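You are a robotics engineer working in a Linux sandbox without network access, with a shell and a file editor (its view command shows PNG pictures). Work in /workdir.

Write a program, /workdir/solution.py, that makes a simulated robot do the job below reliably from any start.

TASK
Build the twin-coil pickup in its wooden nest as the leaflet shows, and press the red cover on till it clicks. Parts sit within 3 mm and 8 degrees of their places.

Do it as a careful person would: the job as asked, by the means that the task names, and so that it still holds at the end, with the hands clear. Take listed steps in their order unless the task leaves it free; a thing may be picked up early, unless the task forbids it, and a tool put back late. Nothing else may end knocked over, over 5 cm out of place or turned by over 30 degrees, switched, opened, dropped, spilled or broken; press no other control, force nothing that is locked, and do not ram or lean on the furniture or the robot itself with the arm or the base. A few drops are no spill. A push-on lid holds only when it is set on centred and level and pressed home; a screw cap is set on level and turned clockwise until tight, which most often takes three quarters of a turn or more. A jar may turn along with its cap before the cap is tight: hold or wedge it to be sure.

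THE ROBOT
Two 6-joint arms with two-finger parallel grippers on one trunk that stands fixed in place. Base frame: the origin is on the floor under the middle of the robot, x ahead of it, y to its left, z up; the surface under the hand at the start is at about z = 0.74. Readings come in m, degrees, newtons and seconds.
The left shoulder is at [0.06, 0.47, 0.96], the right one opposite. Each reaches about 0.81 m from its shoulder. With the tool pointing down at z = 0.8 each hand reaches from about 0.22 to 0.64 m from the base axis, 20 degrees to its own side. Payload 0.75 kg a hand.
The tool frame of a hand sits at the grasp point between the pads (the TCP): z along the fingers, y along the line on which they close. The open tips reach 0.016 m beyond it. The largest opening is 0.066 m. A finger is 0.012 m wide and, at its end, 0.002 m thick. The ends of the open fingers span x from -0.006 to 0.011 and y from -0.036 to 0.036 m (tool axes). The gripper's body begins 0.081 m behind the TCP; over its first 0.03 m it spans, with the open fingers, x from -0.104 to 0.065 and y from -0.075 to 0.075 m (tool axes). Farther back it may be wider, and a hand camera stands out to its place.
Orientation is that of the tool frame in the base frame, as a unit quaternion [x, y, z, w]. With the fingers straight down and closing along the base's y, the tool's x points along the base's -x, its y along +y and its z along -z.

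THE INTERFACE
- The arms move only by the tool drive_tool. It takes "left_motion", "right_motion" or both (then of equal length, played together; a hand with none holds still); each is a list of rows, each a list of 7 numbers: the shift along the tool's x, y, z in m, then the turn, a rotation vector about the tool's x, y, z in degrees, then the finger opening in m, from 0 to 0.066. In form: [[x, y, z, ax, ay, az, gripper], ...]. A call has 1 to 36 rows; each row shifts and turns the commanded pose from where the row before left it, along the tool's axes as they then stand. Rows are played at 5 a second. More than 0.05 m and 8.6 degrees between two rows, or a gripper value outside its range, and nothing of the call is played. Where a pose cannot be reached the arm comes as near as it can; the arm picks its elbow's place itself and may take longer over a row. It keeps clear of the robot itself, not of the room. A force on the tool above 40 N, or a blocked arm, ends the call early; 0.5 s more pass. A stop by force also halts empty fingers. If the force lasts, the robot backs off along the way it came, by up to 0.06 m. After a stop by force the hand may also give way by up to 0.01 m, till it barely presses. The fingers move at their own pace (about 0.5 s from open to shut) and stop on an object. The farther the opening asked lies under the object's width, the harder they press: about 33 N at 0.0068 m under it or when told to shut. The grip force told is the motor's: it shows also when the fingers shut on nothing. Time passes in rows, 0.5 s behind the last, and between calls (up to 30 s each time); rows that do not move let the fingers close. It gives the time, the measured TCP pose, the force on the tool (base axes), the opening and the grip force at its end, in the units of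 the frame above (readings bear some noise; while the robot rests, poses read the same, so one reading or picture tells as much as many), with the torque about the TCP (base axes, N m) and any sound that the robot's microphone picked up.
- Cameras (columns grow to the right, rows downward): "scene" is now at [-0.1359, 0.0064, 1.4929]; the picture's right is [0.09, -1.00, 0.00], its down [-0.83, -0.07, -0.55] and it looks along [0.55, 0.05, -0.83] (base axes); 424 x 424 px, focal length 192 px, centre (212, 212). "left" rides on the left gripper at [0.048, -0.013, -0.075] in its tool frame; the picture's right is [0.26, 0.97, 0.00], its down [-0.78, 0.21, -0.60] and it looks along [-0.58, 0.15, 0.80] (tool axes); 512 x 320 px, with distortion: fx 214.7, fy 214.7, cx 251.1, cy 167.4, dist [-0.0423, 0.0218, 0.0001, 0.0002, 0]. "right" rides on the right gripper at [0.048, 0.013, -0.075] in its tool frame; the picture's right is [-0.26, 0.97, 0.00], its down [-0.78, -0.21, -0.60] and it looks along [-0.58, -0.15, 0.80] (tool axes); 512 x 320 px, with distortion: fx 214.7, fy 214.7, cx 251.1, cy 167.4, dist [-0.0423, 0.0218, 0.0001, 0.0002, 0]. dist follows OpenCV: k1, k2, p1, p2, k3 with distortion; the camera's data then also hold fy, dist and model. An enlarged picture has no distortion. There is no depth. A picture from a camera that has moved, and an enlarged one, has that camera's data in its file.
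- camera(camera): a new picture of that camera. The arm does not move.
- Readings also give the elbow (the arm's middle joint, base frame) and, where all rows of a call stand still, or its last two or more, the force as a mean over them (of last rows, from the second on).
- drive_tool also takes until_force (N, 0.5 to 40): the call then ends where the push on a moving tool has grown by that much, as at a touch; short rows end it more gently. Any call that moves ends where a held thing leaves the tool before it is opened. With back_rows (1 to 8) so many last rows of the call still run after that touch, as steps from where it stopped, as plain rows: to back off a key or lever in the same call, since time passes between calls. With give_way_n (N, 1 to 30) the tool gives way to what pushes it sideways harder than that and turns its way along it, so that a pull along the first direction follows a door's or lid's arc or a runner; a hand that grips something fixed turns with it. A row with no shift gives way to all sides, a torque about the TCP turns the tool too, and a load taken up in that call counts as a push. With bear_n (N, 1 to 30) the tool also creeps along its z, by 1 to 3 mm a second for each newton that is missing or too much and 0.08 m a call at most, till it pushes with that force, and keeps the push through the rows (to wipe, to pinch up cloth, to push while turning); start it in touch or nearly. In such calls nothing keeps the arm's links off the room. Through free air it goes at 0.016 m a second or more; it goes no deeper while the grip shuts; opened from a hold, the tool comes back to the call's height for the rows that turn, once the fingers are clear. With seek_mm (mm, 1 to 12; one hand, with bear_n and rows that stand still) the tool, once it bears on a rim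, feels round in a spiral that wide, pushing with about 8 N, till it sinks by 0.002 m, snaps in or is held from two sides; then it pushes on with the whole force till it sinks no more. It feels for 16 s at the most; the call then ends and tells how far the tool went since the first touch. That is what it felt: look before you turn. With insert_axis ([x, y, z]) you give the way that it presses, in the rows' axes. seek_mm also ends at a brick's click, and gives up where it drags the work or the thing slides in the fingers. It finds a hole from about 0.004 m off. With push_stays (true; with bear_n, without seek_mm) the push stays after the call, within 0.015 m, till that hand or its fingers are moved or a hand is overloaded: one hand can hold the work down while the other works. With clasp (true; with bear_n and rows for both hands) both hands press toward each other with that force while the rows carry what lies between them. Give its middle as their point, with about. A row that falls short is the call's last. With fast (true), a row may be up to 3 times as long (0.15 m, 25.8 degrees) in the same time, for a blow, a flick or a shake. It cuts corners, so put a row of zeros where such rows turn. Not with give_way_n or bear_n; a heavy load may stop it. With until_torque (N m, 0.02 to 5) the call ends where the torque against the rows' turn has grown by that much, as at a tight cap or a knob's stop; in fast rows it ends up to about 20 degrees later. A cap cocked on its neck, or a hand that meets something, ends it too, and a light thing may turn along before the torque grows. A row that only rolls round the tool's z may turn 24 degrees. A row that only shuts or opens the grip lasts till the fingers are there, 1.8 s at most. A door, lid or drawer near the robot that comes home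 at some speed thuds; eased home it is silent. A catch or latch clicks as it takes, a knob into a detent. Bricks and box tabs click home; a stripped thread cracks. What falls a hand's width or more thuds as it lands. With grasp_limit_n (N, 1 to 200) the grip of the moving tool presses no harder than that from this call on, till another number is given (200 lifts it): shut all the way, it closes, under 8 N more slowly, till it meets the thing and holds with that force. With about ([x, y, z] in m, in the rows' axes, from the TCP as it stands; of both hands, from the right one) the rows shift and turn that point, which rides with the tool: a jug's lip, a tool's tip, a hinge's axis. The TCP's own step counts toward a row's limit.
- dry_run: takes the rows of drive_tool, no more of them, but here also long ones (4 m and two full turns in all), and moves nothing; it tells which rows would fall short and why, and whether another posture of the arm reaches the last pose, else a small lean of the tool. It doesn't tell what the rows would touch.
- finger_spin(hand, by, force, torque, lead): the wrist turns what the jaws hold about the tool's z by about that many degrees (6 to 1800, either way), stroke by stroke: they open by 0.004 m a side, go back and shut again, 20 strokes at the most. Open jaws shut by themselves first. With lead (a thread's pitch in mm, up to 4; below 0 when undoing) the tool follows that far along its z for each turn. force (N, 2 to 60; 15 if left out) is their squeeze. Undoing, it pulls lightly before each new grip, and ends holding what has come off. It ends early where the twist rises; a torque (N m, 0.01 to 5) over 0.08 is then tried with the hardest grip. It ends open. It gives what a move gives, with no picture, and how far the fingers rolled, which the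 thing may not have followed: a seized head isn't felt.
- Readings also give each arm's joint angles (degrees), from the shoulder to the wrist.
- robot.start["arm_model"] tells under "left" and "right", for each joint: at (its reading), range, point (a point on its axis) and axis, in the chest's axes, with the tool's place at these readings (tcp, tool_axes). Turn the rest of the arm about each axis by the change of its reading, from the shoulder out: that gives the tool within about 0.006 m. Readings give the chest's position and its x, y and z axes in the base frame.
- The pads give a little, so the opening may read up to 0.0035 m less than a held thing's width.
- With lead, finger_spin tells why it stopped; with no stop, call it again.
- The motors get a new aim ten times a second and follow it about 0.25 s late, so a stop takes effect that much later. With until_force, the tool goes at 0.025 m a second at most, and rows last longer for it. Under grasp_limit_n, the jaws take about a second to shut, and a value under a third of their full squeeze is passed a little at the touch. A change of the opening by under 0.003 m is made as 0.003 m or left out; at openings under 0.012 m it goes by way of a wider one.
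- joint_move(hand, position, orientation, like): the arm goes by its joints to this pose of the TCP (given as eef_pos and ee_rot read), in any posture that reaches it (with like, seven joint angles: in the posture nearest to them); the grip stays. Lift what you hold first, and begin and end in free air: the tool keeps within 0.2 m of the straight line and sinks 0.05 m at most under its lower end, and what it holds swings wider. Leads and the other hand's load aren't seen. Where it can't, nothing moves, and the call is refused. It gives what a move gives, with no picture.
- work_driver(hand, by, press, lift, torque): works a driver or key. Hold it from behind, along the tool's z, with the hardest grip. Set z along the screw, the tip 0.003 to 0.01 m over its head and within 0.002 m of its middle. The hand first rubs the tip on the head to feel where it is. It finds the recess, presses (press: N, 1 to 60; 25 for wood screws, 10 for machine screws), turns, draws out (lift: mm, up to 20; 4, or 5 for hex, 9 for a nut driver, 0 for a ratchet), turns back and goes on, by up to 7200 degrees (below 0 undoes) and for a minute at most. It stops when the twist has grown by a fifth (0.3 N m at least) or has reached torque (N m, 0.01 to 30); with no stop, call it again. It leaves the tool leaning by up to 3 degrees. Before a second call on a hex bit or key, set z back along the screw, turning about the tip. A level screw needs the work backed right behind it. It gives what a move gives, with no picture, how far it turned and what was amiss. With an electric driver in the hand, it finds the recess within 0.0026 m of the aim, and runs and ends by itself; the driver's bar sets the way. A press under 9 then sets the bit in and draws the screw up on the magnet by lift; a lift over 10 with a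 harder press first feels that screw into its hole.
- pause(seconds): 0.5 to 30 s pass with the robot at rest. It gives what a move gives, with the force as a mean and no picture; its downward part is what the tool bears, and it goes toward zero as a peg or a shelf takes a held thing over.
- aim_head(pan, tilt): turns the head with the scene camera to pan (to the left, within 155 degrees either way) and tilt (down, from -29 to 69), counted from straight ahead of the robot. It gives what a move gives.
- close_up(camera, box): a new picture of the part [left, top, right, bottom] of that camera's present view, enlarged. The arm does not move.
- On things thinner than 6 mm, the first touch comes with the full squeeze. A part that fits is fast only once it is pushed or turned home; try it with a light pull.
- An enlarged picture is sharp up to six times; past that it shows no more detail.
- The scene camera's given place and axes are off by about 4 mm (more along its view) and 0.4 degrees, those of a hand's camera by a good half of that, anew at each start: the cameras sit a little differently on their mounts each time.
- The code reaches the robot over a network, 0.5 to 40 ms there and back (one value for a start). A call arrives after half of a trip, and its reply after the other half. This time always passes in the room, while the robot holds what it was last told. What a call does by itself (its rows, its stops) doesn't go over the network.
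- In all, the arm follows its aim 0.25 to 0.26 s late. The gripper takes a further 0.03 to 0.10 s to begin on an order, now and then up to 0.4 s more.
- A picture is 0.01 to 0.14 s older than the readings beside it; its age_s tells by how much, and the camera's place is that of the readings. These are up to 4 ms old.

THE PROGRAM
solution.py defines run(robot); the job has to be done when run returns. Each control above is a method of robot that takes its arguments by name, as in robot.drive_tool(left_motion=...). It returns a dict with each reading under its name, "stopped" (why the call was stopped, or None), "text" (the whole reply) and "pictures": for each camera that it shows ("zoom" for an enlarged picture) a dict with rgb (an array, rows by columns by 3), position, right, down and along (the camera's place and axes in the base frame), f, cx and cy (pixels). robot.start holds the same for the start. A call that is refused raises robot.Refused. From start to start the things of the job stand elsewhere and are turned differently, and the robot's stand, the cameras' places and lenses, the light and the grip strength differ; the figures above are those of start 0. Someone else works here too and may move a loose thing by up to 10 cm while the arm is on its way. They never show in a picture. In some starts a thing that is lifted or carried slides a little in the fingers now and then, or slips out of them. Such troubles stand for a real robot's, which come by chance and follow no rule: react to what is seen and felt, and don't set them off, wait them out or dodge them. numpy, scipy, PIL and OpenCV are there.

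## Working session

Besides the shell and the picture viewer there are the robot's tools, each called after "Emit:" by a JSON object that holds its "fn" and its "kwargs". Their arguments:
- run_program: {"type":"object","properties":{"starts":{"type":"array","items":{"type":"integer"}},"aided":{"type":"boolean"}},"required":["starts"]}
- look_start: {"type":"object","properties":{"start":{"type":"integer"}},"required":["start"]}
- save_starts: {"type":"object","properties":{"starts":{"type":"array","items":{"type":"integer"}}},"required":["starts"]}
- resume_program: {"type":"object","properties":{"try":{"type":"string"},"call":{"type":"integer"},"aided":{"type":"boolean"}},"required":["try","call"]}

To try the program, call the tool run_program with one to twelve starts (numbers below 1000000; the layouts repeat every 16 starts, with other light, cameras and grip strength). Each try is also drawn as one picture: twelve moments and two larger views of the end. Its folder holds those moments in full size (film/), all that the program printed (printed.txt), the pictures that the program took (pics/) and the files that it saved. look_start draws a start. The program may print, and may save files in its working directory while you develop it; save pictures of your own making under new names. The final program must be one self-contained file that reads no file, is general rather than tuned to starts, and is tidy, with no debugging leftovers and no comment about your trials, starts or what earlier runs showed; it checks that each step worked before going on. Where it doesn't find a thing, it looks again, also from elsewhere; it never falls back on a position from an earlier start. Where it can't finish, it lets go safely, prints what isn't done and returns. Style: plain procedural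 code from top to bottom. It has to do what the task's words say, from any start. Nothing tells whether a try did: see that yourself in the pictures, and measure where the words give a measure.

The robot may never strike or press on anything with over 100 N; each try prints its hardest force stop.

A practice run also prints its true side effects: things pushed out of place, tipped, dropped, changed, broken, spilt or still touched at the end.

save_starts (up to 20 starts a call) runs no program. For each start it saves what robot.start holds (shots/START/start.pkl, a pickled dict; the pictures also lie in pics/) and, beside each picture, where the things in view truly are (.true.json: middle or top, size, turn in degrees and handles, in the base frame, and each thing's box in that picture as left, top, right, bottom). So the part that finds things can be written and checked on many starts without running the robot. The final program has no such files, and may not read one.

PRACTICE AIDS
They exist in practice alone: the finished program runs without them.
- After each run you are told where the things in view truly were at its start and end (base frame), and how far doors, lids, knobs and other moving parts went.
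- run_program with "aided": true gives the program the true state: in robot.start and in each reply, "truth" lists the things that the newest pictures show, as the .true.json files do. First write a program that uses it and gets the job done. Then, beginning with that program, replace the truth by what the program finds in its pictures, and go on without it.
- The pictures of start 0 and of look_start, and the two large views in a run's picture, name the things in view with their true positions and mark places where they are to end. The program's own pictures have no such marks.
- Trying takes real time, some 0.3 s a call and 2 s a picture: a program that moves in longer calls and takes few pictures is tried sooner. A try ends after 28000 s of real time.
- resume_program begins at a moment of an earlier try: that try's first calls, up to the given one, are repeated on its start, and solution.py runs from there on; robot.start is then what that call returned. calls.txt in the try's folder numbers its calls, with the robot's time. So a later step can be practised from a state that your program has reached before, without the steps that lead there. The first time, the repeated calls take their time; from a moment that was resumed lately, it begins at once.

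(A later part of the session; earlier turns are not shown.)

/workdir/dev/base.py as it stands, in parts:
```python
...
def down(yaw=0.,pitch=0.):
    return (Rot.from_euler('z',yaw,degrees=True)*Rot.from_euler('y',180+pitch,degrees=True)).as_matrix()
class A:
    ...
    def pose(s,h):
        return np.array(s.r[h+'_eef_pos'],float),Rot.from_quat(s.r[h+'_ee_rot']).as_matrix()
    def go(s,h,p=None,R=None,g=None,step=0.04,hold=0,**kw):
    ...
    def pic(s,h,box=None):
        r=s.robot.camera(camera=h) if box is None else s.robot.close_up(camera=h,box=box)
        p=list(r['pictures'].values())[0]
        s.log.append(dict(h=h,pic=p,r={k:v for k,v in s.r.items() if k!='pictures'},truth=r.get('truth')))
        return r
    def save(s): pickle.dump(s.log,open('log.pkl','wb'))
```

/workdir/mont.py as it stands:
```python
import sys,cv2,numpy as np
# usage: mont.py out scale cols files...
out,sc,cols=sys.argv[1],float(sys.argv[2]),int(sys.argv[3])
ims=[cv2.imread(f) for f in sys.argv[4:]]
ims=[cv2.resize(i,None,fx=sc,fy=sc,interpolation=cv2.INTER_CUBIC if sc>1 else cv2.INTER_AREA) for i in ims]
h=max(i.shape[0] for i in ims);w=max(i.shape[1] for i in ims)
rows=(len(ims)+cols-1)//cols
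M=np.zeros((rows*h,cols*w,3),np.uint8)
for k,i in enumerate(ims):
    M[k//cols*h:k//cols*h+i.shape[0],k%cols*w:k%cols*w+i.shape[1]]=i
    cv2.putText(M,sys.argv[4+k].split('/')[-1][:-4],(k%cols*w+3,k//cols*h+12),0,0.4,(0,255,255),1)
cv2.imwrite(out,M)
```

Emit:
{"fn": "run_program", "kwargs": {"starts": [0]}}

```text
start 0: the program ran to its end; ended at 37 s after 51 calls; force stops 0; side effects: none; picture: runs/006_start0/film.png
truly, at the start (base frame, m): green pickup base middle [0.358, -0.019, 0.762], turned -92.0 degrees; grey bar magnet middle [0.298, -0.211, 0.744], turned -68.0 degrees; wound coil middle [0.549, -0.199, 0.747], turned -120.0 degrees; grey bar magnet middle [0.478, -0.179, 0.744], turned 65.0 degrees; wound coil middle [0.39, -0.213, 0.747], turned -168.0 degrees; steel pole piece middle [0.509, 0.055, 0.75], turned -70.0 degrees; steel pole piece middle [0.614, 0.176, 0.75], turned 100.0 degrees; steel pole piece middle [0.63, -0.169, 0.75], turned -125.0 degrees; steel pole piece middle [0.418, 0.168, 0.75], turned 98.0 degrees; steel pole piece middle [0.43, 0.027, 0.75], turned -172.0 degrees; steel pole piece middle [0.33, 0.075, 0.75], turned -76.0 degrees; steel pole piece middle [0.366, 0.162, 0.75], turned -156.0 degrees; steel pole piece middle [0.302, 0.164, 0.75], turned -58.0 degrees; red pickup cover middle [0.619, -0.021, 0.754], turned 89.0 degrees; silver knurled nut middle [0.375, 0.255, 0.744], turned -90.0 degrees; silver knurled nut middle [0.435, 0.255, 0.744], turned -90.0 degrees
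truly, at the end (base frame, m): green pickup base middle [0.358, -0.019, 0.762], turned -92.0 degrees; grey bar magnet middle [0.298, -0.211, 0.744], turned -68.0 degrees; wound coil middle [0.549, -0.199, 0.747], turned -120.0 degrees; grey bar magnet middle [0.478, -0.179, 0.744], turned 65.0 degrees; wound coil middle [0.39, -0.213, 0.747], turned -168.0 degrees; steel pole piece middle [0.509, 0.055, 0.75], turned -70.0 degrees; steel pole piece middle [0.614, 0.176, 0.75], turned 100.0 degrees; steel pole piece middle [0.63, -0.169, 0.75], turned -125.0 degrees; steel pole piece middle [0.418, 0.168, 0.75], turned 98.0 degrees; steel pole piece middle [0.43, 0.027, 0.75], turned -172.0 degrees; steel pole piece middle [0.33, 0.075, 0.75], turned -76.0 degrees; steel pole piece middle [0.366, 0.162, 0.75], turned -156.0 degrees; steel pole piece middle [0.302, 0.164, 0.75], turned -58.0 degrees; red pickup cover middle [0.619, -0.021, 0.754], turned 89.0 degrees; tapered control panel middle [0.37, 0.4, 0.751], turned -90.0 degrees; silver knurled nut middle [0.375, 0.255, 0.744], turned -90.0 degrees
3, -1.2] w 0.066 
r t 20.6 cmd [488. -45. 810.] err [-5.6 -4.4 -2. ] rot [-0.5  0.6  0.1] F [-2.3, -2.1, -0.5] w 0.066 
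r t 21.4 cmd [488. -44. 810.] err [-3.7 -2.6  8.1] rot [0.2 0.  0.1] F [-11.2, -11.8, 1.1] w 0.066 
r t 22.1 cmd [488. -45. 810.] err [-3.7 -1.4  8.1] rot [0.3 0.  0.1] F [-5.6, -6.2, 0.3] w 0.066 
r t 22.8 cmd [488. -46. 810.] err [-5.9 -2.3 -1.2] rot [-0.3  0.6  0.1] F [7.5, 7.2, -0.4] w 0.066 
r t 23.5 cmd [488. -47. 810.] err [-6.6 -1.9 -4.2] rot [-0.5  0.7  0.1] F [8.7, 8.2, -0.8] w 0.066 
r t 24.2 cmd [488. -48. 810.] err [ -8.4  -2.8 -10.9] rot [-0.9  1.3  0.1] F [11.2, 11.2, -1.2] w 0.066 
r t 25.0 cmd [488. -49. 810.] err [ -9.7  -3.4 -15.4] rot [-1.3  1.5  0.1] F [14.1, 14.0, -2.8] w 0.066 
r t 25.7 cmd [488. -50. 810.] err [-10.1  -3.4 -17. ] rot [-1.3  1.6  0.1] F [13.1, 14.1, -2.4] w 0.066 
r t 26.5 cmd [488. -51. 810.] err [-10.4  -2.9 -16. ] rot [-1.3  1.5  0.1] F [12.0, 13.0, -2.7] w 0.066 
r t 27.2 cmd [488. -52. 810.] err [-10.5  -2.9 -16.7] rot [-1.3  1.6  0.1] F [14.3, 14.0, -2.2] w 0.066 
r t 27.9 cmd [488. -52. 811.] err [ -9.9  -4.  -16.8] rot [-1.3  1.6  0.1] F [13.4, 14.0, -2.4] w 0.066 
r t 28.6 cmd [488. -52. 812.] err [-10.   -4.1 -16.9] rot [-1.3  1.6  0.1] F [11.3, 11.5, -3.5] w 0.066 
r t 29.3 cmd [488. -52. 813.] err [-10.1  -4.3 -17.5] rot [-1.4  1.6  0.1] F [1.0, 1.4, -3.0] w 0.066 
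r t 30.1 cmd [488. -52. 814.] err [-10.8  -4.8 -17.8] rot [-1.4  1.7  0.1] F [-1.7, -1.2, -3.8] w 0.066 
r t 30.9 cmd [488. -52. 815.] err [-10.5  -4.4 -17.2] rot [-1.4  1.6  0.1] F [-2.8, -2.0, -3.1] w 0.066 
r t 31.6 cmd [488. -52. 816.] err [ -9.7  -4.3 -17.1] rot [-1.3  1.6  0.1] F [14.0, 13.7, -2.9] w 0.066 
r t 32.3 cmd [488. -52. 815.] err [ -9.7  -4.3 -15.9] rot [-1.3  1.6  0.1] F [11.5, 11.2, -2.5] w 0.066 
r t 33.0 cmd [488. -52. 814.] err [ -9.5  -4.2 -14.8] rot [-1.3  1.5  0.1] F [12.2, 12.2, -1.8] w 0.066 
r t 33.7 cmd [488. -52. 813.] err [ -9.2  -4.  -13.7] rot [-1.3  1.4  0.1] F [8.9, 9.4, -1.7] w 0.066 
r t 34.4 cmd [488. -52. 812.] err [ -9.2  -3.9 -12.4] rot [-1.1  1.4  0.1] F [3.7, 4.2, -2.3] w 0.066 
r t 35.1 cmd [488. -52. 811.] err [ -9.1  -3.8 -11.2] rot [-1.1  1.4 -0. ] F [4.1, 4.6, -1.6] w 0.066 
r t 35.9 cmd [488. -52. 810.] err [ -8.9  -3.7 -10. ] rot [-1.1  1.3 -0. ] F [4.3, 2.9, -1.3] w 0.066 
r t 36.6 cmd [488. -52. 809.] err [-8.7 -3.7 -8.5] rot [-1.   1.3 -0. ] F [-0.8, -1.2, -2.7] w 0.066 
r t 37.3 cmd [488. -52. 808.] err [ -8.4  -3.5 -10.6] rot [-0.9  1.1 -0. ] F [11.0, 11.9, -1.2] w 0.066
```

```bash
cd /workdir; head -52 runs/006_start0/printed.txt | cut -c1-420
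```

```text
/workdir/runs/006_start0 ['Refused', 'start']
l t 1.9 cmd [ 300.  400. 1000.] err [ 3.2 -3.  -2. ] rot [-0.5  0.3 -0.3] F [6.4, -2.2, 0.9] w 0.066 
r t 3.6 cmd [490. -50. 860.] err [-5.8 -0.6  8.7] rot [ 0.1 -0.1  0. ] F [-2.5, -2.7, 1.3] w 0.066 
dict_keys(['stopped', 'text', 'time', 'left_eef_pos', 'left_ee_rot', 'left_force', 'left_wrist_torque', 'left_width', 'left_grip_force', 'left_joint angles', 'left_elbow', 'right_eef_pos', 'right_ee_rot', 'right_force', 'right_wrist_torque', 'right_width', 'right_grip_force', 'right_joint angles', 'right_elbow', 'right hand out of reach, approached as far as the arm can', "right joints allow a turn about the tool's z
time: 3.6
left_eef_pos: [0.3022, 0.399, 0.9979]
left_ee_rot: [0.001, 1.0, -0.005, -0.005]
left_force: [6.0, -2.7, -0.1]
left_wrist_torque: [-0.01, -0.18, 0.0]
left_width: 0.066
left_grip_force: 0.0
left_joint angles: [15.8, -18.6, 0.0, 121.2, 0.7, 77.7, 15.5]
left_elbow: [0.022, 0.481, 1.263]
right_eef_pos: [0.4842, -0.0506, 0.8687]
right_ee_rot: [0.0, 1.0, 0.001, 0.001]
right_force: [-2.5, -2.7, 1.3]
right_wrist_torque: [0.06, -0.18, 0.01]
right_width: 0.066
right_grip_force: 0.1
right_joint angles: [44.7, 67.4, 0.0, 13.4, 0.1, 99.1, 44.6]
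right_elbow: [0.2731, -0.2589, 1.021]
right hand out of reach, approached as far as the arm can: row 5 (row 5: joint 2 at its end (1 is at the shoulder); short by 0.007 m and 0.0 degrees)
right joints allow a turn about the tool's z of: [130.0, -220.0]
chest position: [0.0001, -0.0, 0.9599]
chest axes: [[1.0, 0.0, 0.0], [0.0, 1.0, 0.0], [0.0, 0.0, 1.0]]
head pan, tilt: [5.1, 56.3]
r t 4.4 cmd [490. -50. 860.] err [-5.8 -0.5  8.4] rot [0.2 0.  0.1] F [-2.5, -3.2, 1.0] w 0.066 
r t 5.1 cmd [490. -50. 860.] err [-5.7 -0.5  8.4] rot [ 0.2 -0.1  0.1] F [-2.6, -2.4, 1.0] w 0.066 
dict_keys(['stopped', 'text', 'taken', 'pictures'])
0.98 times; it has an f, cx and cy of its own {'position': array([ 0.4357, -0.0382,  0.9426]), 'right': array([0.2538, 0.9673, 0.0031]), 'down': array([ 0.7764, -0.2056,  0.5957]), 'along': array([ 0.5769, -0.1488, -0.8032]), 'f': 210.3, 'cx': 251.2, 'cy': 167.3, 'age_s': 0.036} (320, 512, 3)
1.96 times; it has an f, cx and cy of its own {'position': array([ 0.4357, -0.0382,  0.9426]), 'right': array([0.2538, 0.9673, 0.0031]), 'down': array([ 0.7764, -0.2056,  0.5957]), 'along': array([ 0.5769, -0.1488, -0.8032]), 'f': 421.1, 'cx': 246.1, 'cy': 254.9, 'age_s': 0.022} (320, 512, 3)
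r t 6.5 cmd [490. -50. 810.] err [ -9.2  -3.9 -16.2] rot [-1.4  1.6 -0. ] F [13.1, 13.2, -2.3] w 0.066 
r t 7.3 cmd [491. -50. 810.] err [-10.2  -3.9 -16. ] rot [-1.4  1.6  0.1] F [4.2, 4.8, -3.0] w 0.066 
r t 8.0 cmd [492. -50. 810.] err [ -9.4  -3.4 -11.3] rot [-1.1  1.3  0.1] F [-3.6, -4.2, -3.4] w 0.066 
r t 8.7 cmd [493. -50. 810.] err [-7.7 -0.9 -0.6] rot [-0.5  0.6  0.1] F [-7.4, -8.1, -1.3] w 0.066 
r t 9.4 cmd [494. -50. 810.] err [-6.2  0.3  5.8] rot [0.1 0.1 0.1] F [-9.6, -9.3, -0.6] w 0.066 
r t 10.1 cmd [495. -50. 810.] err [-6.   0.3  8.5] rot [ 0.3 -0.1  0.1] F [-10.8, -10.3, 0.8] w 0.066 
r t 10.8 cmd [496. -50. 810.] err [-6.9  0.3  8.5] rot [ 0.3 -0.1  0.1] F [-10.4, -10.6, -0.3] w 0.066 
r t 11.6 cmd [495. -50. 810.] err [-5.8  0.2  8.6] rot [ 0.3 -0.1  0.1] F [-9.9, -9.0, 0.8] w 0.066 
r t 12.3 cmd [494. -50. 810.] err [-4.9  0.5  6.9] rot [ 0.2 -0.1  0.1] F [4.2, 4.2, 2.3] w 0.066 
r t 13.0 cmd [493. -50. 810.] err [-7.  -2.8 -5.4] rot [-0.6  0.8 -0. ] F [7.9, 10.1, -0.1] w 0.066 
r t 13.8 cmd [492. -50. 810.] err [-6.9 -3.6 -8.3] rot [-0.8  1.1 -0. ] F [9.9, 10.6, -2.0] w 0.066 
r t 14.7 cmd [491. -50. 810.] err [ -6.6  -4.6 -11.8] rot [-1.   1.1 -0. ] F [10.5, 11.4, -1.4] w 0.066 
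r t 15.4 cmd [490. -50. 810.] err [ -7.5  -6.1 -16.7] rot [-1.4  1.6 -0. ] F [14.0, 13.3, -2.7] w 0.066 
r t 16.1 cmd [489. -50. 810.] err [ -6.7  -6.  -16.8] rot [-1.3  1.6 -0. ] F [14.1, 12.6, -1.7] w 0.066 
r t 16.9 cmd [488. -50. 810.] err [ -7.1  -5.9 -17.1] rot [-1.4  1.6 -0. ] F [14.9, 13.6, -2.0] w 0.066 
r t 17.6 cmd [488. -49. 810.] err [ -7.2  -6.8 -17. ] rot [-1.4  1.6 -0. ] F [12.7, 12.3, -1.7] w 0.066 
r t 18.3 cmd [488. -48. 810.] err [ -8.   -7.1 -16.6] rot [-1.4  1.6  0.1] F [1.8, 0.3, -3.5] w 0.066 
r t 19.2 cmd [488. -47. 810.] err [ -7.2  -6.5 -11.8] rot [-1.1  1.3  0.1] F [-3.9, -4.3, -3.0] w 0.066 
r t 19.9 cmd [488. -46. 810.] err [-5.2 -4.2 -2.6] rot [-0.5  0.7  0.1] F [-7.5, -7.3, -1.2] w 0.066 
r t 20.6 cmd [488. -45. 810.] err [-5.6 -4.4 -2. ] rot [-0.5  0.6  0.1] F [-2.3, -2.1, -0.5] w 0.066 
r t 21.4 cmd [488. -44. 810.] err [-3.7 -2.6  8.1] rot [0.2 0.  0.1] F [-11.2, -11.8, 1.1] w 0.066 
```

```bash
cd /workdir; ls runs/006_start0/pics/*.png | head -20| tr '\n' ' '; P=runs/006_start0/pics; python3 mont.py /tmp/m1.png 1.5 2 $P/005_right.png $P/006_zoom.png $P/007_zoom.png $P/009_right.png
```

```text
runs/006_start0/pics/000_left.png runs/006_start0/pics/000_right.png runs/006_start0/pics/000_scene.png runs/006_start0/pics/006_right.png runs/006_start0/pics/007_zoom.png runs/006_start0/pics/008_zoom.png runs/006_start0/pics/010_right.png [ WARN:0@0.007] global loadsave.cpp:275 findDecoder imread_('runs/006_start0/pics/005_right.png'): can't open/read file: check file path/integrity
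[ WARN:0@0.007] global loadsave.cpp:275 findDecoder imread_('runs/006_start0/pics/006_zoom.png'): can't open/read file: check file path/integrity
[ WARN:0@0.012] global loadsave.cpp:275 findDecoder imread_('runs/006_start0/pics/009_right.png'): can't open/read file: check file path/integrity
Traceback (most recent call last):
  File "/workdir/mont.py", line 5, in <module>
    ims=[cv2.resize(i,None,fx=sc,fy=sc,interpolation=cv2.INTER_CUBIC if sc>1 else cv2.INTER_AREA) for i in ims]
         ~~~~~~~~~~^^^^^^^^^^^^^^^^^^^^^^^^^^^^^^^^^^^^^^^^^^^^^^^^^^^^^^^^^^^^^^^^^^^^^^^^^^^^^^
cv2.error: OpenCV(4.12.0) /io/opencv/modules/imgproc/src/resize.cpp:4208: error: (-215:Assertion failed) !ssize.empty() in function 'resize'
```

View /tmp/m1.png

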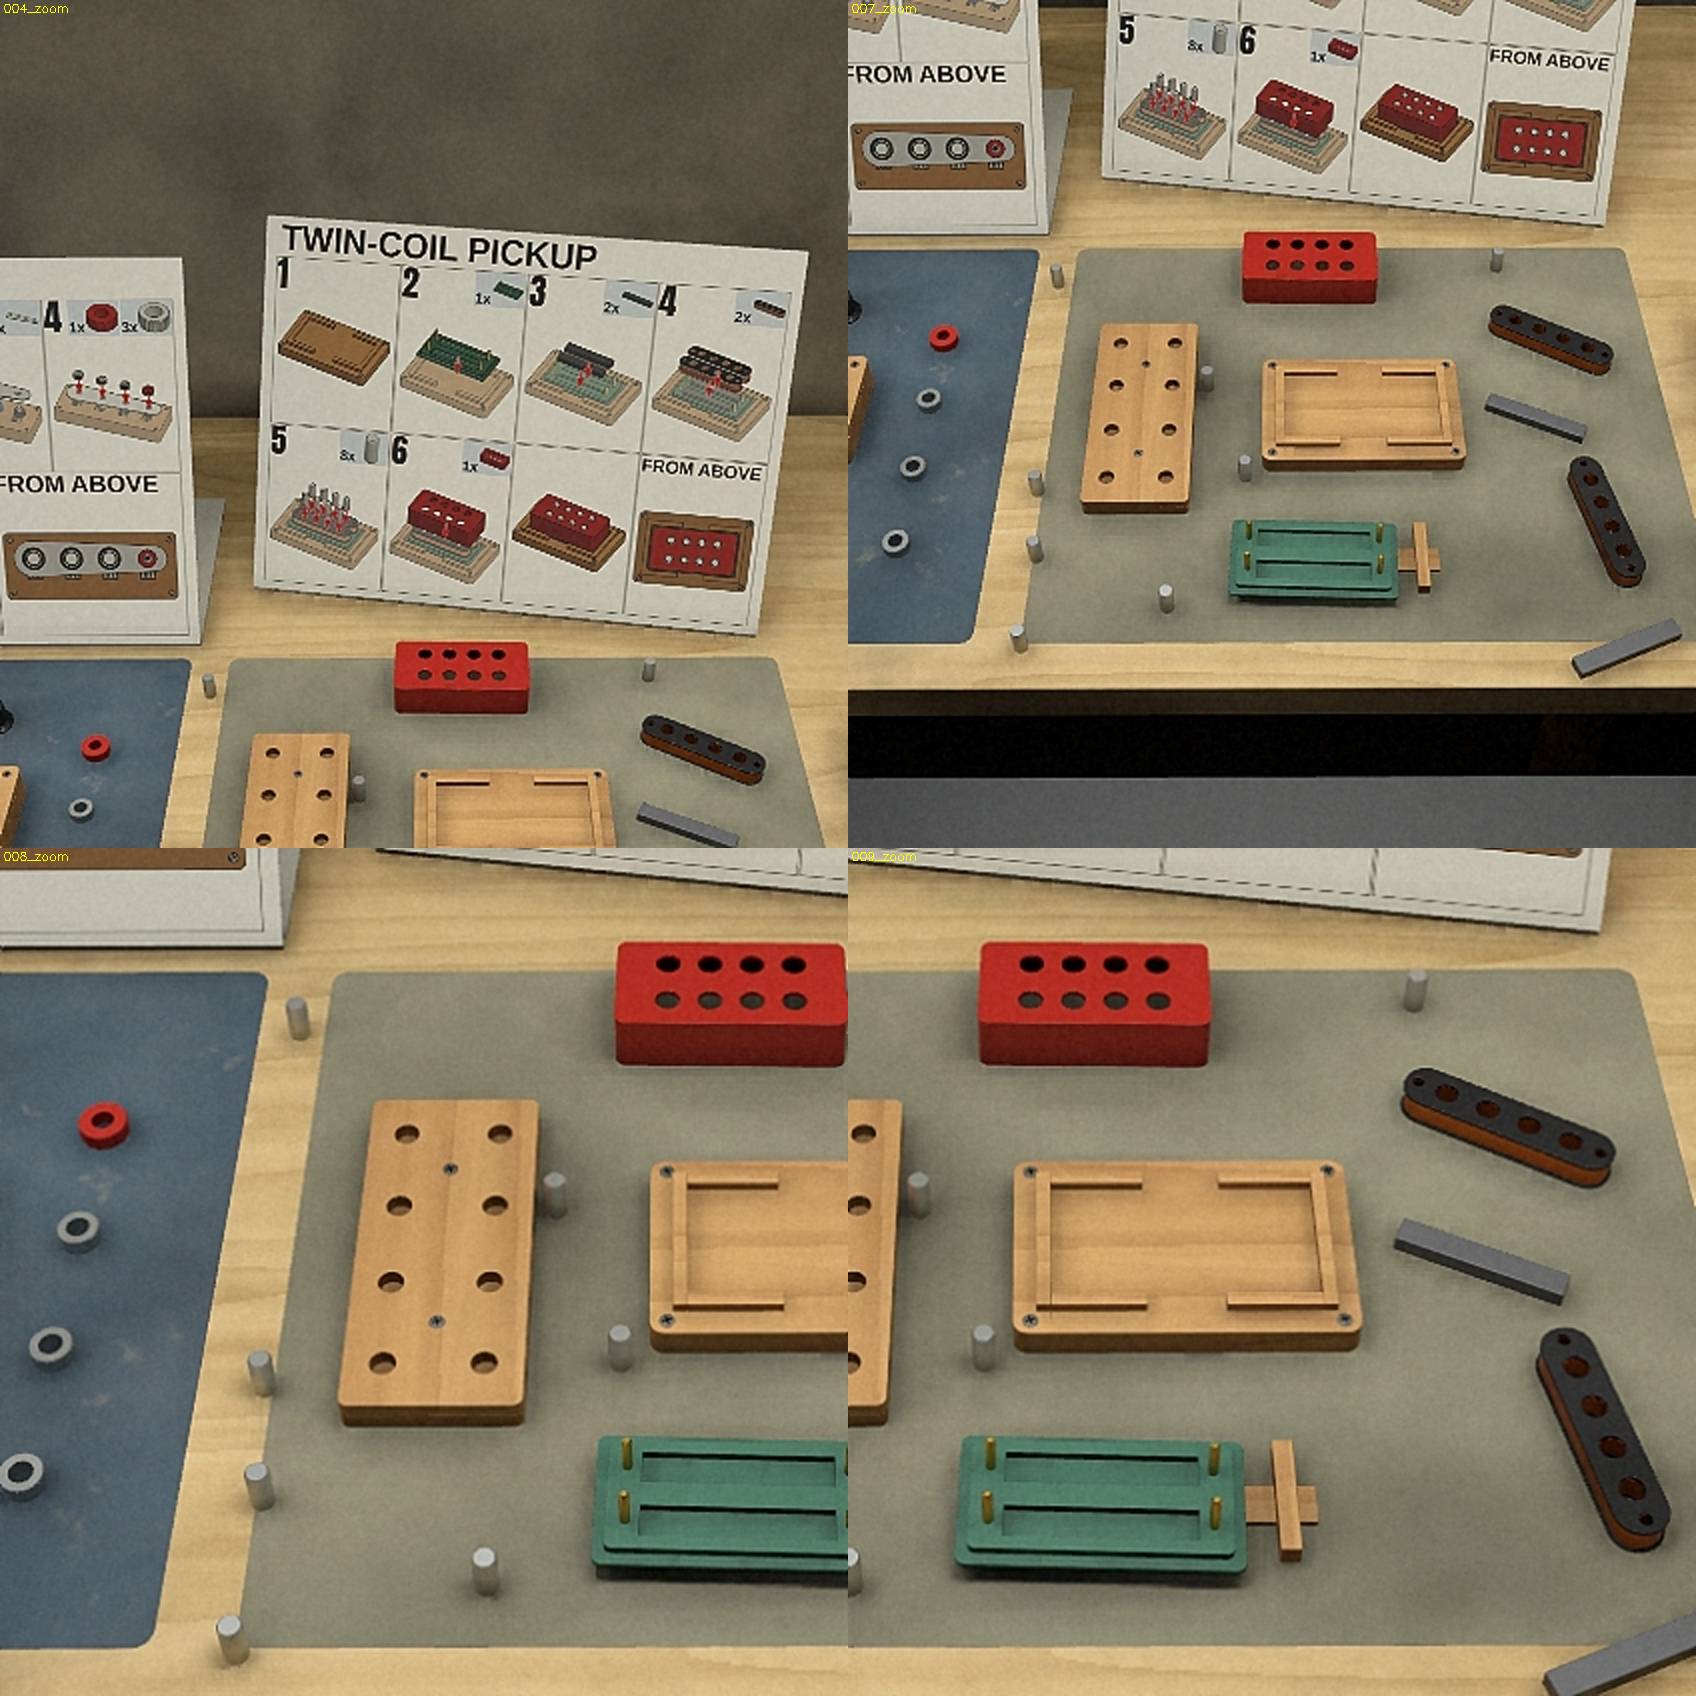

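```bash
cd /workdir
python3 - <<'E'
import pickle,numpy as np
from scipy.spatial.transform import Rotation as Rot
np.set_printoptions(precision=4,suppress=True,linewidth=150)
for h in ['left','right']:
  acc=[]
  for s in range(16):
    d=pickle.load(open(f'shots/{s}/start.pkl','rb'));m=d['arm_model'][h]
    P=np.array(m['point']);A=np.array(m['axis']);tcp=np.array(m['tcp']);T=np.array(m['tool_axes'])
    for j in range(7):
      if j==2: continue
      R=Rot.from_rotvec(A[j]/np.linalg.norm(A[j])*np.radians(-m['at'][j])).as_matrix()
      P[j+1:]=(P[j+1:]-P[j])@R.T+P[j];A[j+1:]=A[j+1:]@R.T;tcp=R@(tcp-P[j])+P[j];T=T@R.T
    acc.append(np.vstack([np.hstack([P,A]),np.r_[tcp,d['chest position']],np.hstack([T,T*0])]))
  print(h);print(np.mean(acc,0));print(np.std(acc,0).max())
for s in range(0,16,2):
    d=pickle.load(open(f'shots/{s}/start.pkl','rb'));p=d['pictures']
    R=Rot.from_quat(d['right_ee_rot']).as_matrix()
    print(s,p['scene']['position'],p['scene']['f'],p['right']['f'],p['right']['cx'],p['left']['f'],R.T@(p['right']['position']-d['right_eef_pos']),R.T@p['right']['along'])
E
cat dev/base.py - > solution.py <<'E'
def run(robot):
    a=A(robot)
    a.go('right',[0.3,-0.3,1.0],down())
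    a.go('left',[0.35,0.05,1.0],down(-90))
    robot.aim_head(pan=5,tilt=40)
    p=robot.camera(camera='scene')['pictures']['scene']
    def zoom(P,h):
        d=np.array(P)-p['position']
        u,v=p['cx']+p['f']*d@p['right']/(d@p['along']),p['cy']+p['f']*d@p['down']/(d@p['along'])
        a.pic('scene',[int(u-h),int(v-h),int(u+h),int(v+h)])
    c=np.array([0.3,0.1,1.0])
    v=c+[0.06,0,0.06]-p['position'];v/=np.linalg.norm(v)
    y=np.cross([0,0,1],v);y/=np.linalg.norm(y)
    z=np.cross(y,v)
    for X in [y,-v]:
        R=np.c_[X,np.cross(z,X),z]
        r=a.go('left',c,R,hold=2); print(r['left_joint angles'])
        zoom(c-0.1*z,50); zoom(c-0.03*z,35)
    a.go('left',g=0,hold=3);zoom(c-0.03*z,35)
    a.go('left',[0.3,0.4,1.0],down())
    h='right'
    for P,yaw,pitch in [((0.36,-0.03,0.80),90,-10),((0.39,-0.213,0.785),12,-10),((0.39,-0.213,0.785),102,-10),((0.46,-0.05,0.82),45,-20),((0.60,-0.03,0.81),40,-40)]:
        r=a.go(h,P,down(yaw,pitch),hold=2); print(r['right_joint angles'])
        a.pic(h,[96,60,416,260])
    a.save()
E
```

```text
left
[[ 0.06    0.47   -0.048   0.      0.     -1.    ]
 [ 0.06    0.47   -0.     -0.      1.      0.    ]
 [ 0.06    0.47   -0.      0.      0.      0.    ]
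 [ 0.1196  0.47    0.3    -0.      1.      0.    ]
 [ 0.1196  0.47    0.5     0.     -0.     -1.    ]
 [ 0.1195  0.47    0.6    -0.      1.     -0.    ]
 [ 0.1195  0.47    0.7047 -0.     -0.     -1.    ]
 [ 0.1195  0.47    0.7997 -0.      0.      0.96  ]
 [ 1.     -0.0008  0.0008  0.      0.      0.    ]
 [ 0.0008  1.     -0.      0.      0.      0.    ]
 [-0.0008  0.      1.      0.      0.      0.    ]]
0.0001408678458698081
right
[[ 0.06   -0.47   -0.0481  0.      0.      1.    ]
 [ 0.06   -0.47   -0.      0.      1.      0.    ]
 [ 0.06   -0.47   -0.      0.      0.      0.    ]
 [ 0.1196 -0.47    0.3     0.      1.     -0.    ]
 [ 0.1196 -0.47    0.5    -0.     -0.      1.    ]
 [ 0.1196 -0.47    0.6     0.      1.      0.    ]
 [ 0.1196 -0.47    0.7047 -0.      0.      1.    ]
 [ 0.1195 -0.47    0.7997 -0.      0.      0.96  ]
 [ 1.      0.0008  0.0008  0.      0.      0.    ]
 [-0.0008  1.     -0.      0.      0.      0.    ]
 [-0.0008  0.      1.      0.      0.      0.    ]]
0.0001408678458698081
0 [-0.1359  0.0064  1.4929] 191.7 214.7 251.1 214.7 [ 0.0484  0.0125 -0.0741] [-0.576  -0.1527  0.803 ]
2 [-0.1248  0.0029  1.5083] 199.4 214.7 251.1 214.7 [ 0.0479  0.0123 -0.0748] [-0.5763 -0.1543  0.8025]
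4 [-0.1409 -0.0188  1.4899] 183.4 214.7 251.1 214.7 [ 0.0478  0.0119 -0.0741] [-0.577  -0.1533  0.8022]
6 [-0.1389 -0.0205  1.4927] 207.3 214.7 251.1 214.7 [ 0.0479  0.0123 -0.0743] [-0.5773 -0.1544  0.8018]
8 [-0.1431  0.0045  1.4854] 161.0 214.7 251.1 214.7 [ 0.048   0.0116 -0.074 ] [-0.579  -0.1527  0.801 ]
10 [-0.1273  0.0078  1.5046] 200.3 214.7 251.1 214.7 [ 0.0482  0.0133 -0.0742] [-0.5765 -0.1529  0.8027]
12 [-0.1264 -0.0075  1.5061] 214.2 214.7 251.1 214.7 [ 0.0473  0.013  -0.0746] [-0.5758 -0.1518  0.8033]
14 [-0.1444 -0.0045  1.4842] 159.8 214.7 251.1 214.7 [ 0.0473  0.0129 -0.0745] [-0.5769 -0.1515  0.8027]
```

Emit:
{"fn": "run_program", "kwargs": {"starts": [0]}}

```text
start 0: the program ran to its end; ended at 29 s after 23 calls; force stops 0; side effects: none; picture: runs/007_start0/film.png
truly, at the start (base frame, m): green pickup base middle [0.358, -0.019, 0.762], turned -92.0 degrees; grey bar magnet middle [0.298, -0.211, 0.744], turned -68.0 degrees; wound coil middle [0.549, -0.199, 0.747], turned -120.0 degrees; grey bar magnet middle [0.478, -0.179, 0.744], turned 65.0 degrees; wound coil middle [0.39, -0.213, 0.747], turned -168.0 degrees; steel pole piece middle [0.509, 0.055, 0.75], turned -70.0 degrees; steel pole piece middle [0.614, 0.176, 0.75], turned 100.0 degrees; steel pole piece middle [0.63, -0.169, 0.75], turned -125.0 degrees; steel pole piece middle [0.418, 0.168, 0.75], turned 98.0 degrees; steel pole piece middle [0.43, 0.027, 0.75], turned -172.0 degrees; steel pole piece middle [0.33, 0.075, 0.75], turned -76.0 degrees; steel pole piece middle [0.366, 0.162, 0.75], turned -156.0 degrees; steel pole piece middle [0.302, 0.164, 0.75], turned -58.0 degrees; red pickup cover middle [0.619, -0.021, 0.754], turned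 89.0 degrees; silver knurled nut middle [0.375, 0.255, 0.744], turned -90.0 degrees; silver knurled nut middle [0.435, 0.255, 0.744], turned -90.0 degrees
truly, at the end (base frame, m): green pickup base middle [0.358, -0.019, 0.762], turned -92.0 degrees; grey bar magnet middle [0.298, -0.211, 0.744], turned -68.0 degrees; wound coil middle [0.549, -0.199, 0.747], turned -120.0 degrees; grey bar magnet middle [0.478, -0.179, 0.744], turned 65.0 degrees; wound coil middle [0.39, -0.213, 0.747], turned -168.0 degrees; steel pole piece middle [0.509, 0.055, 0.75], turned -70.0 degrees; steel pole piece middle [0.614, 0.176, 0.75], turned 100.0 degrees; steel pole piece middle [0.418, 0.168, 0.75], turned 98.0 degrees; steel pole piece middle [0.43, 0.027, 0.75], turned -172.0 degrees; steel pole piece middle [0.33, 0.075, 0.75], turned -76.0 degrees; steel pole piece middle [0.366, 0.162, 0.75], turned -156.0 degrees; steel pole piece middle [0.302, 0.164, 0.75], turned -58.0 degrees; red pickup cover middle [0.619, -0.021, 0.754], turned 89.0 degrees; leaflet middle [0.801, -0.069, 0.873], turned -98.0 degrees; tapered control panel middle [0.37, 0.4, 0.751], turned -90.0 degrees; red jack nut middle [0.555, 0.255, 0.744], turned -90.0 degrees
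r t 1.8 cmd [ 300. -300. 1000.] err [ 0.7  1.9 -2.2] rot [-0.1  0.6 -0.1] F [4.9, 5.1, 0.6] w 0.066 
l t 4.7 cmd [ 350.   50. 1000.] err [0.8 2.4 3.3] rot [-0.3 -0.3  0.5] F [-6.9, 10.5, -4.1] w 0.066 
l t 8.1 cmd [ 300.  100. 1000.] err [ 1.4 -2.4  0.9] rot [-0.4 -0.8 -0.2] F [3.6, -3.4, 2.1] w 0.066 
[42.9, 32.3, 0.0, 64.0, 34.9, 108.1, -33.1]
l t 11.4 cmd [ 300.  100. 1000.] err [ 0.1 -1.1  0.6] rot [-0.  -0.1 -0.3] F [0.5, -1.1, 1.0] w 0.066 
[42.8, 32.3, 0.0, 64.2, 35.2, 108.5, 57.3]
l t 13.2 cmd [ 300.  100. 1000.] err [ 0.1 -1.   0.5] rot [-0.  -0.1 -0.3] F [0.8, -0.4, 0.2] w 0.0 
l t 15.3 cmd [ 300.  400. 1000.] err [ 0.7 -3.5 -1. ] rot [-0.6  0.9 -0.1] F [5.6, -1.2, 2.1] w 0.0 
r t 18.6 cmd [360. -30. 800.] err [ 0.  -2.7  4.8] rot [ 0.1 -0.4 -0.3] F [-4.3, -7.4, 1.0] w 0.066 
[53.4, 40.5, 0.0, 79.1, 7.1, 52.3, -40.3]
r t 21.6 cmd [ 390. -213.  785.] err [-2.7  1.6 -8.1] rot [-0.3  1.3  0.6] F [5.4, 5.7, -4.9] w 0.066 
[40.2, 27.5, 0.0, 111.0, -7.3, 34.1, 33.4]
r t 24.9 cmd [ 390. -213.  785.] err [-1.5  2.7  4.5] rot [ 0.6 -0.3  0. ] F [-7.0, -3.9, 2.5] w 0.066 
[33.8, 27.4, 0.0, 107.8, 14.5, 41.4, -78.9]
r t 27.5 cmd [460. -50. 820.] err [-0.4 -2.   4.6] rot [ 0.4 -0.3 -0. ] F [-7.6, -7.7, 0.2] w 0.066 
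[46.4, 40.8, 0.0, 76.3, -0.6, 42.5, 1.9]
r t 29.2 cmd [600. -30. 810.] err [-2.4  1.5  4.1] rot [0.1 0.2 0.2] F [-11.0, -8.0, 1.7] w 0.066 
[39.1, 57.8, 0.0, 52.1, 1.7, 30.3, -2.1]
```

```bash
cd /workdir
P=runs/007_start0/pics; F=($(ls $P/*zoom.png)); python3 mont.py /tmp/m1.png 1.25 3 ${F[@]:0:5}; python3 mont.py /tmp/m2.png 1.4 2 ${F[@]:5:5}
```

```text
(no output)
```

View /tmp/m1.png

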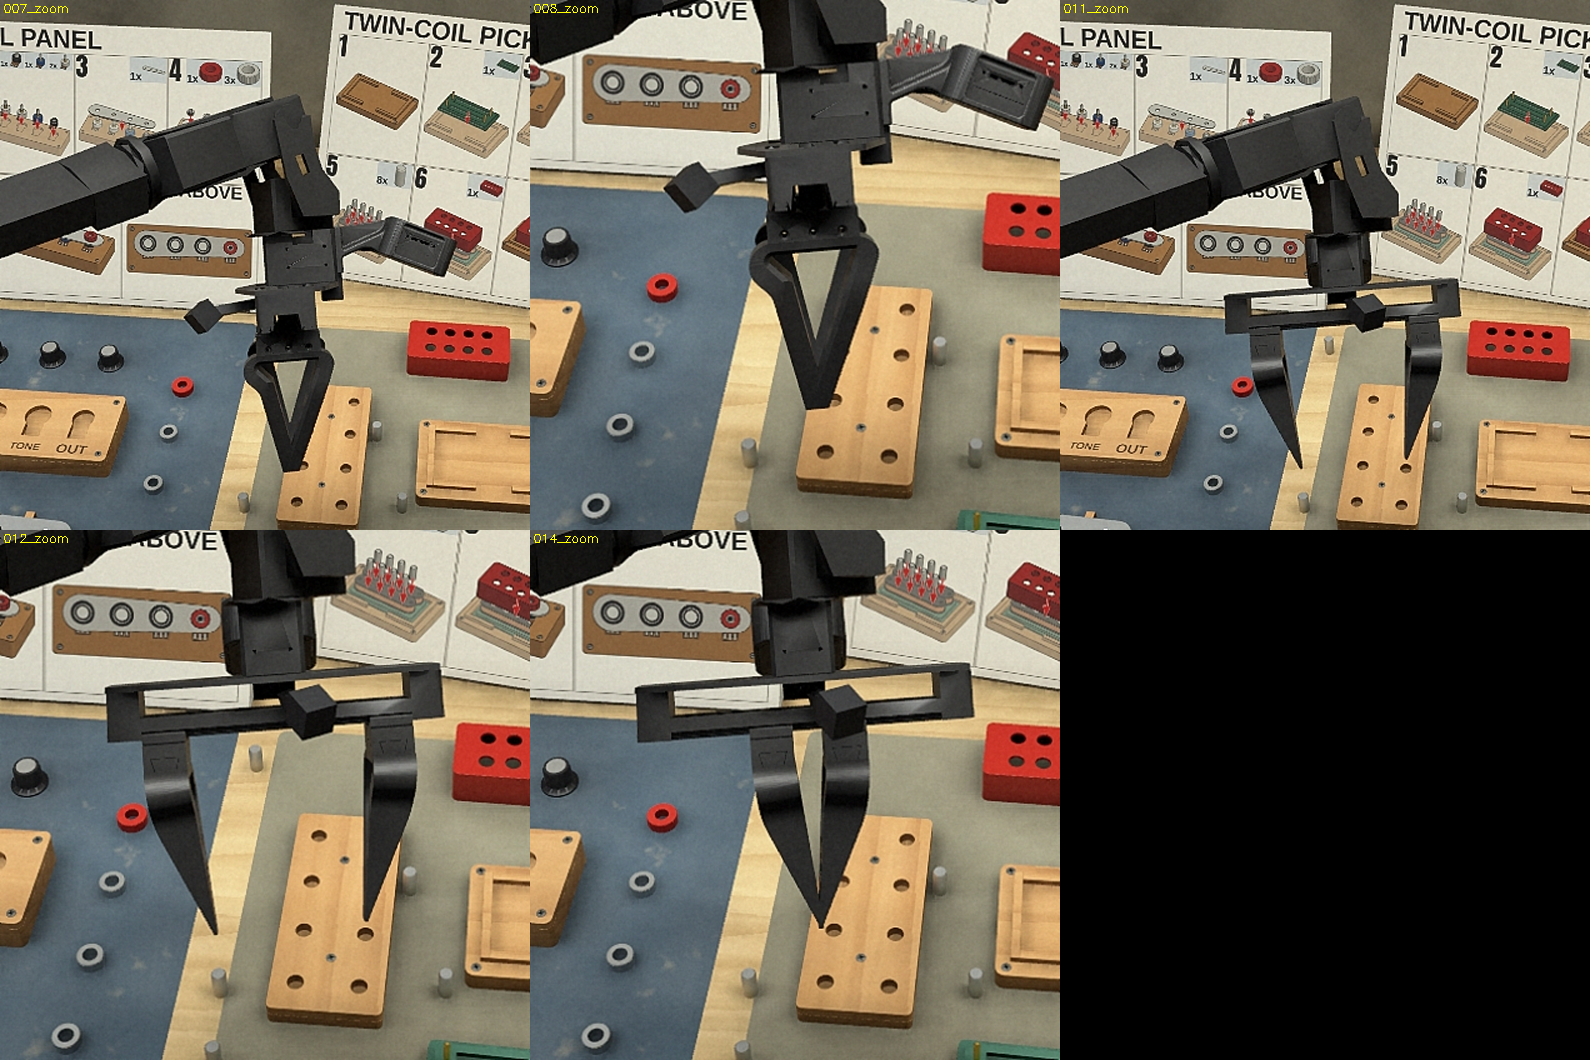

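View /tmp/m2.png

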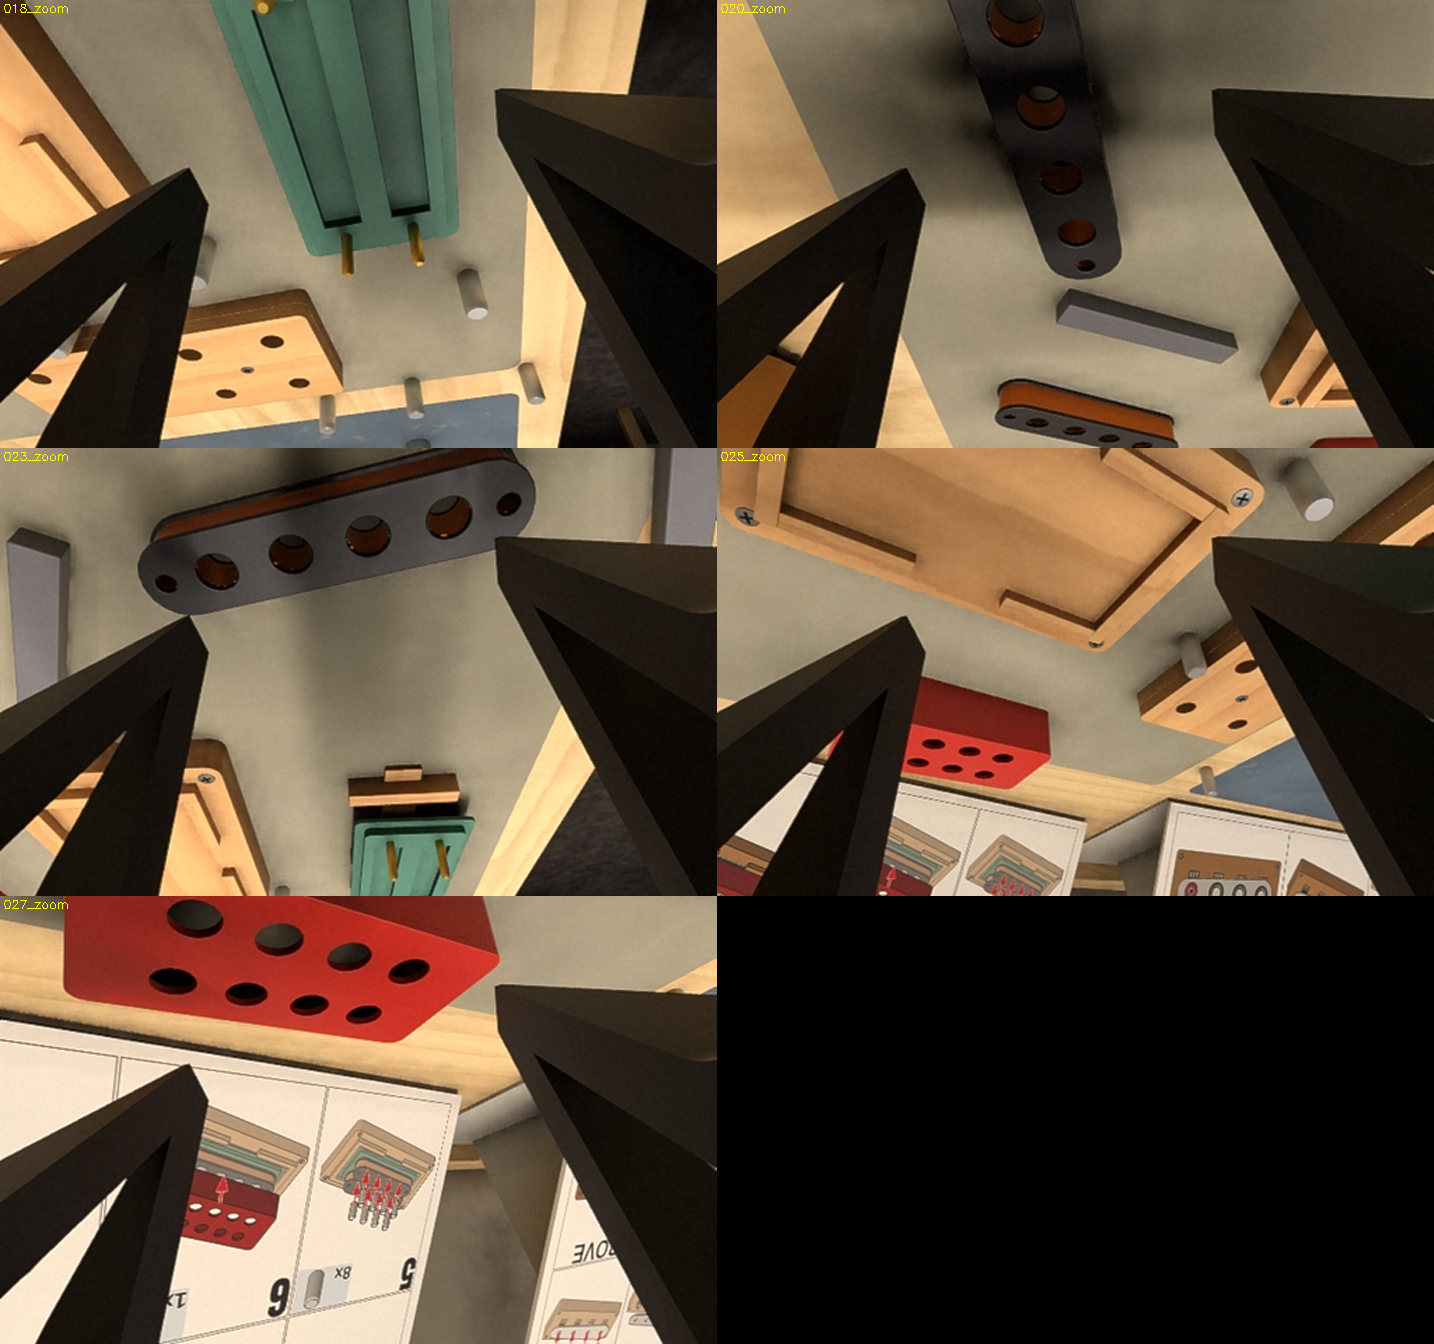

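```bash
cd /workdir
cat > dev/kin.py <<'E'
SIDE = {'left': 1.0, 'right': -1.0}
def rz(a):
    c, s = np.cos(a), np.sin(a)
    return np.array([[c, -s, 0], [s, c, 0], [0, 0, 1.0]])
def ry(a):
    c, s = np.cos(a), np.sin(a)
    return np.array([[c, 0, s], [0, 1.0, 0], [-s, 0, c]])
def fk(h, q):
    s = -SIDE[h]
    R = rz(s*q[0]) @ ry(q[1]); p = np.array([0.06, 0.47*SIDE[h], 0.96]) + R @ [0.05955, 0, 0.3]
    R = R @ ry(q[2]); p = p + R @ [0, 0, 0.3]
    R = R @ rz(s*q[3]) @ ry(q[4]) @ rz(s*q[5])
    return p + R @ [0, 0, 0.1997], R
def ik(h, p, R):
    s = -SIDE[h]
    w = p - R[:, 2]*0.1997 - [0.06, 0.47*SIDE[h], 0.96]
    a = np.hypot(0.05955, 0.3); b = 0.3; off = np.arctan2(0.05955, 0.3); d = np.linalg.norm(w)
    q0 = np.arctan2(w[1], w[0])
    q1 = np.arctan2(np.hypot(w[0], w[1]), w[2]) - np.arccos((a*a+d*d-b*b)/(2*a*d)) - off
    q2 = np.pi - np.arccos((a*a+b*b-d*d)/(2*a*b)) + off
    M = (rz(q0) @ ry(q1+q2)).T @ R
    return np.array([s*q0, q1, q2, s*np.arctan2(M[1,2], M[0,2]), np.arccos(M[2,2]), s*np.arctan2(M[2,1], -M[2,0])])
def qread(a,h):
    return np.radians(np.delete(a.r[h+'_joint angles'],2))
def playq(a,h,qs,**kw):
    p0,R0=a.cmd[h];rows=[]
    for q in qs:
        p,R=fk(h,q)
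        rows.append([float(x) for x in [*(R0.T@(p-p0)),*Rot.from_matrix(R0.T@R).as_rotvec(degrees=True),a.g[h]]]);p0,R0=p,R
    a.r=a.robot.drive_tool(**{h+'_motion':rows},**kw);a.cmd[h]=(p0,R0)
    a.log.append(dict(h=h,q=qs[-1],r={k:v for k,v in a.r.items() if k!='pictures'}))
    return a.r
def goq(a,h,q,**kw):
    q0=ik(h,*a.cmd[h]); n=int(np.ceil(np.abs(q-q0)@[1,1,1,0.7,0.7,0.7]/np.radians(4.5)))+1
    qs=[q0+(q-q0)*(k+1)/n for k in range(n)]
    for k in range(0,n,36): r=playq(a,h,qs[k:k+36],**kw)
    return r
E
cat dev/base.py dev/kin.py - > solution.py <<'E'
import time
def run(robot):
    a=A(robot); h='right'
    a.go('left',[0.3,0.4,1.0],down())
    q=ik(h,np.array([0.47,-0.05,0.86]),down(90,-25))
    goq(a,h,q)
    t=time.time()
    def show(tag): print(tag,a.r['time'],np.round(np.degrees(qread(a,h)-q),2),np.round(1e3*(a.pose(h)[0]-fk(h,q)[0]),1),a.r[h+'_force'])
    show('start')
    for d in [0,.2,.4,.6,.8,1,1.2,1.4,1.6,1.4,1.2,1,.8,.6,.4,.2,0,-.2,-.4,-.6,-.8,-1,-1,-.8,-.6,-.4,-.2,0,.2,.4,.6]:
        playq(a,h,[q+np.radians(d)]);show(d)
    print('real',time.time()-t)
    rng=np.random.default_rng(0)
    for k in range(5):
        goq(a,h,q+np.radians(rng.uniform(-2,2,6)));goq(a,h,q);show('plain')
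        playq(a,h,[q+np.radians(d) for d in [1,-.9,.8,-.7,.6,-.5,.4,-.3,.2,-.1,0]]);show('dither')
    t=time.time()
    for k in range(3): a.pic(h,[96,60,416,260])
    print('real',time.time()-t)
    a.save()
    print('.'*1500)
E
```

```text
(no output)
```

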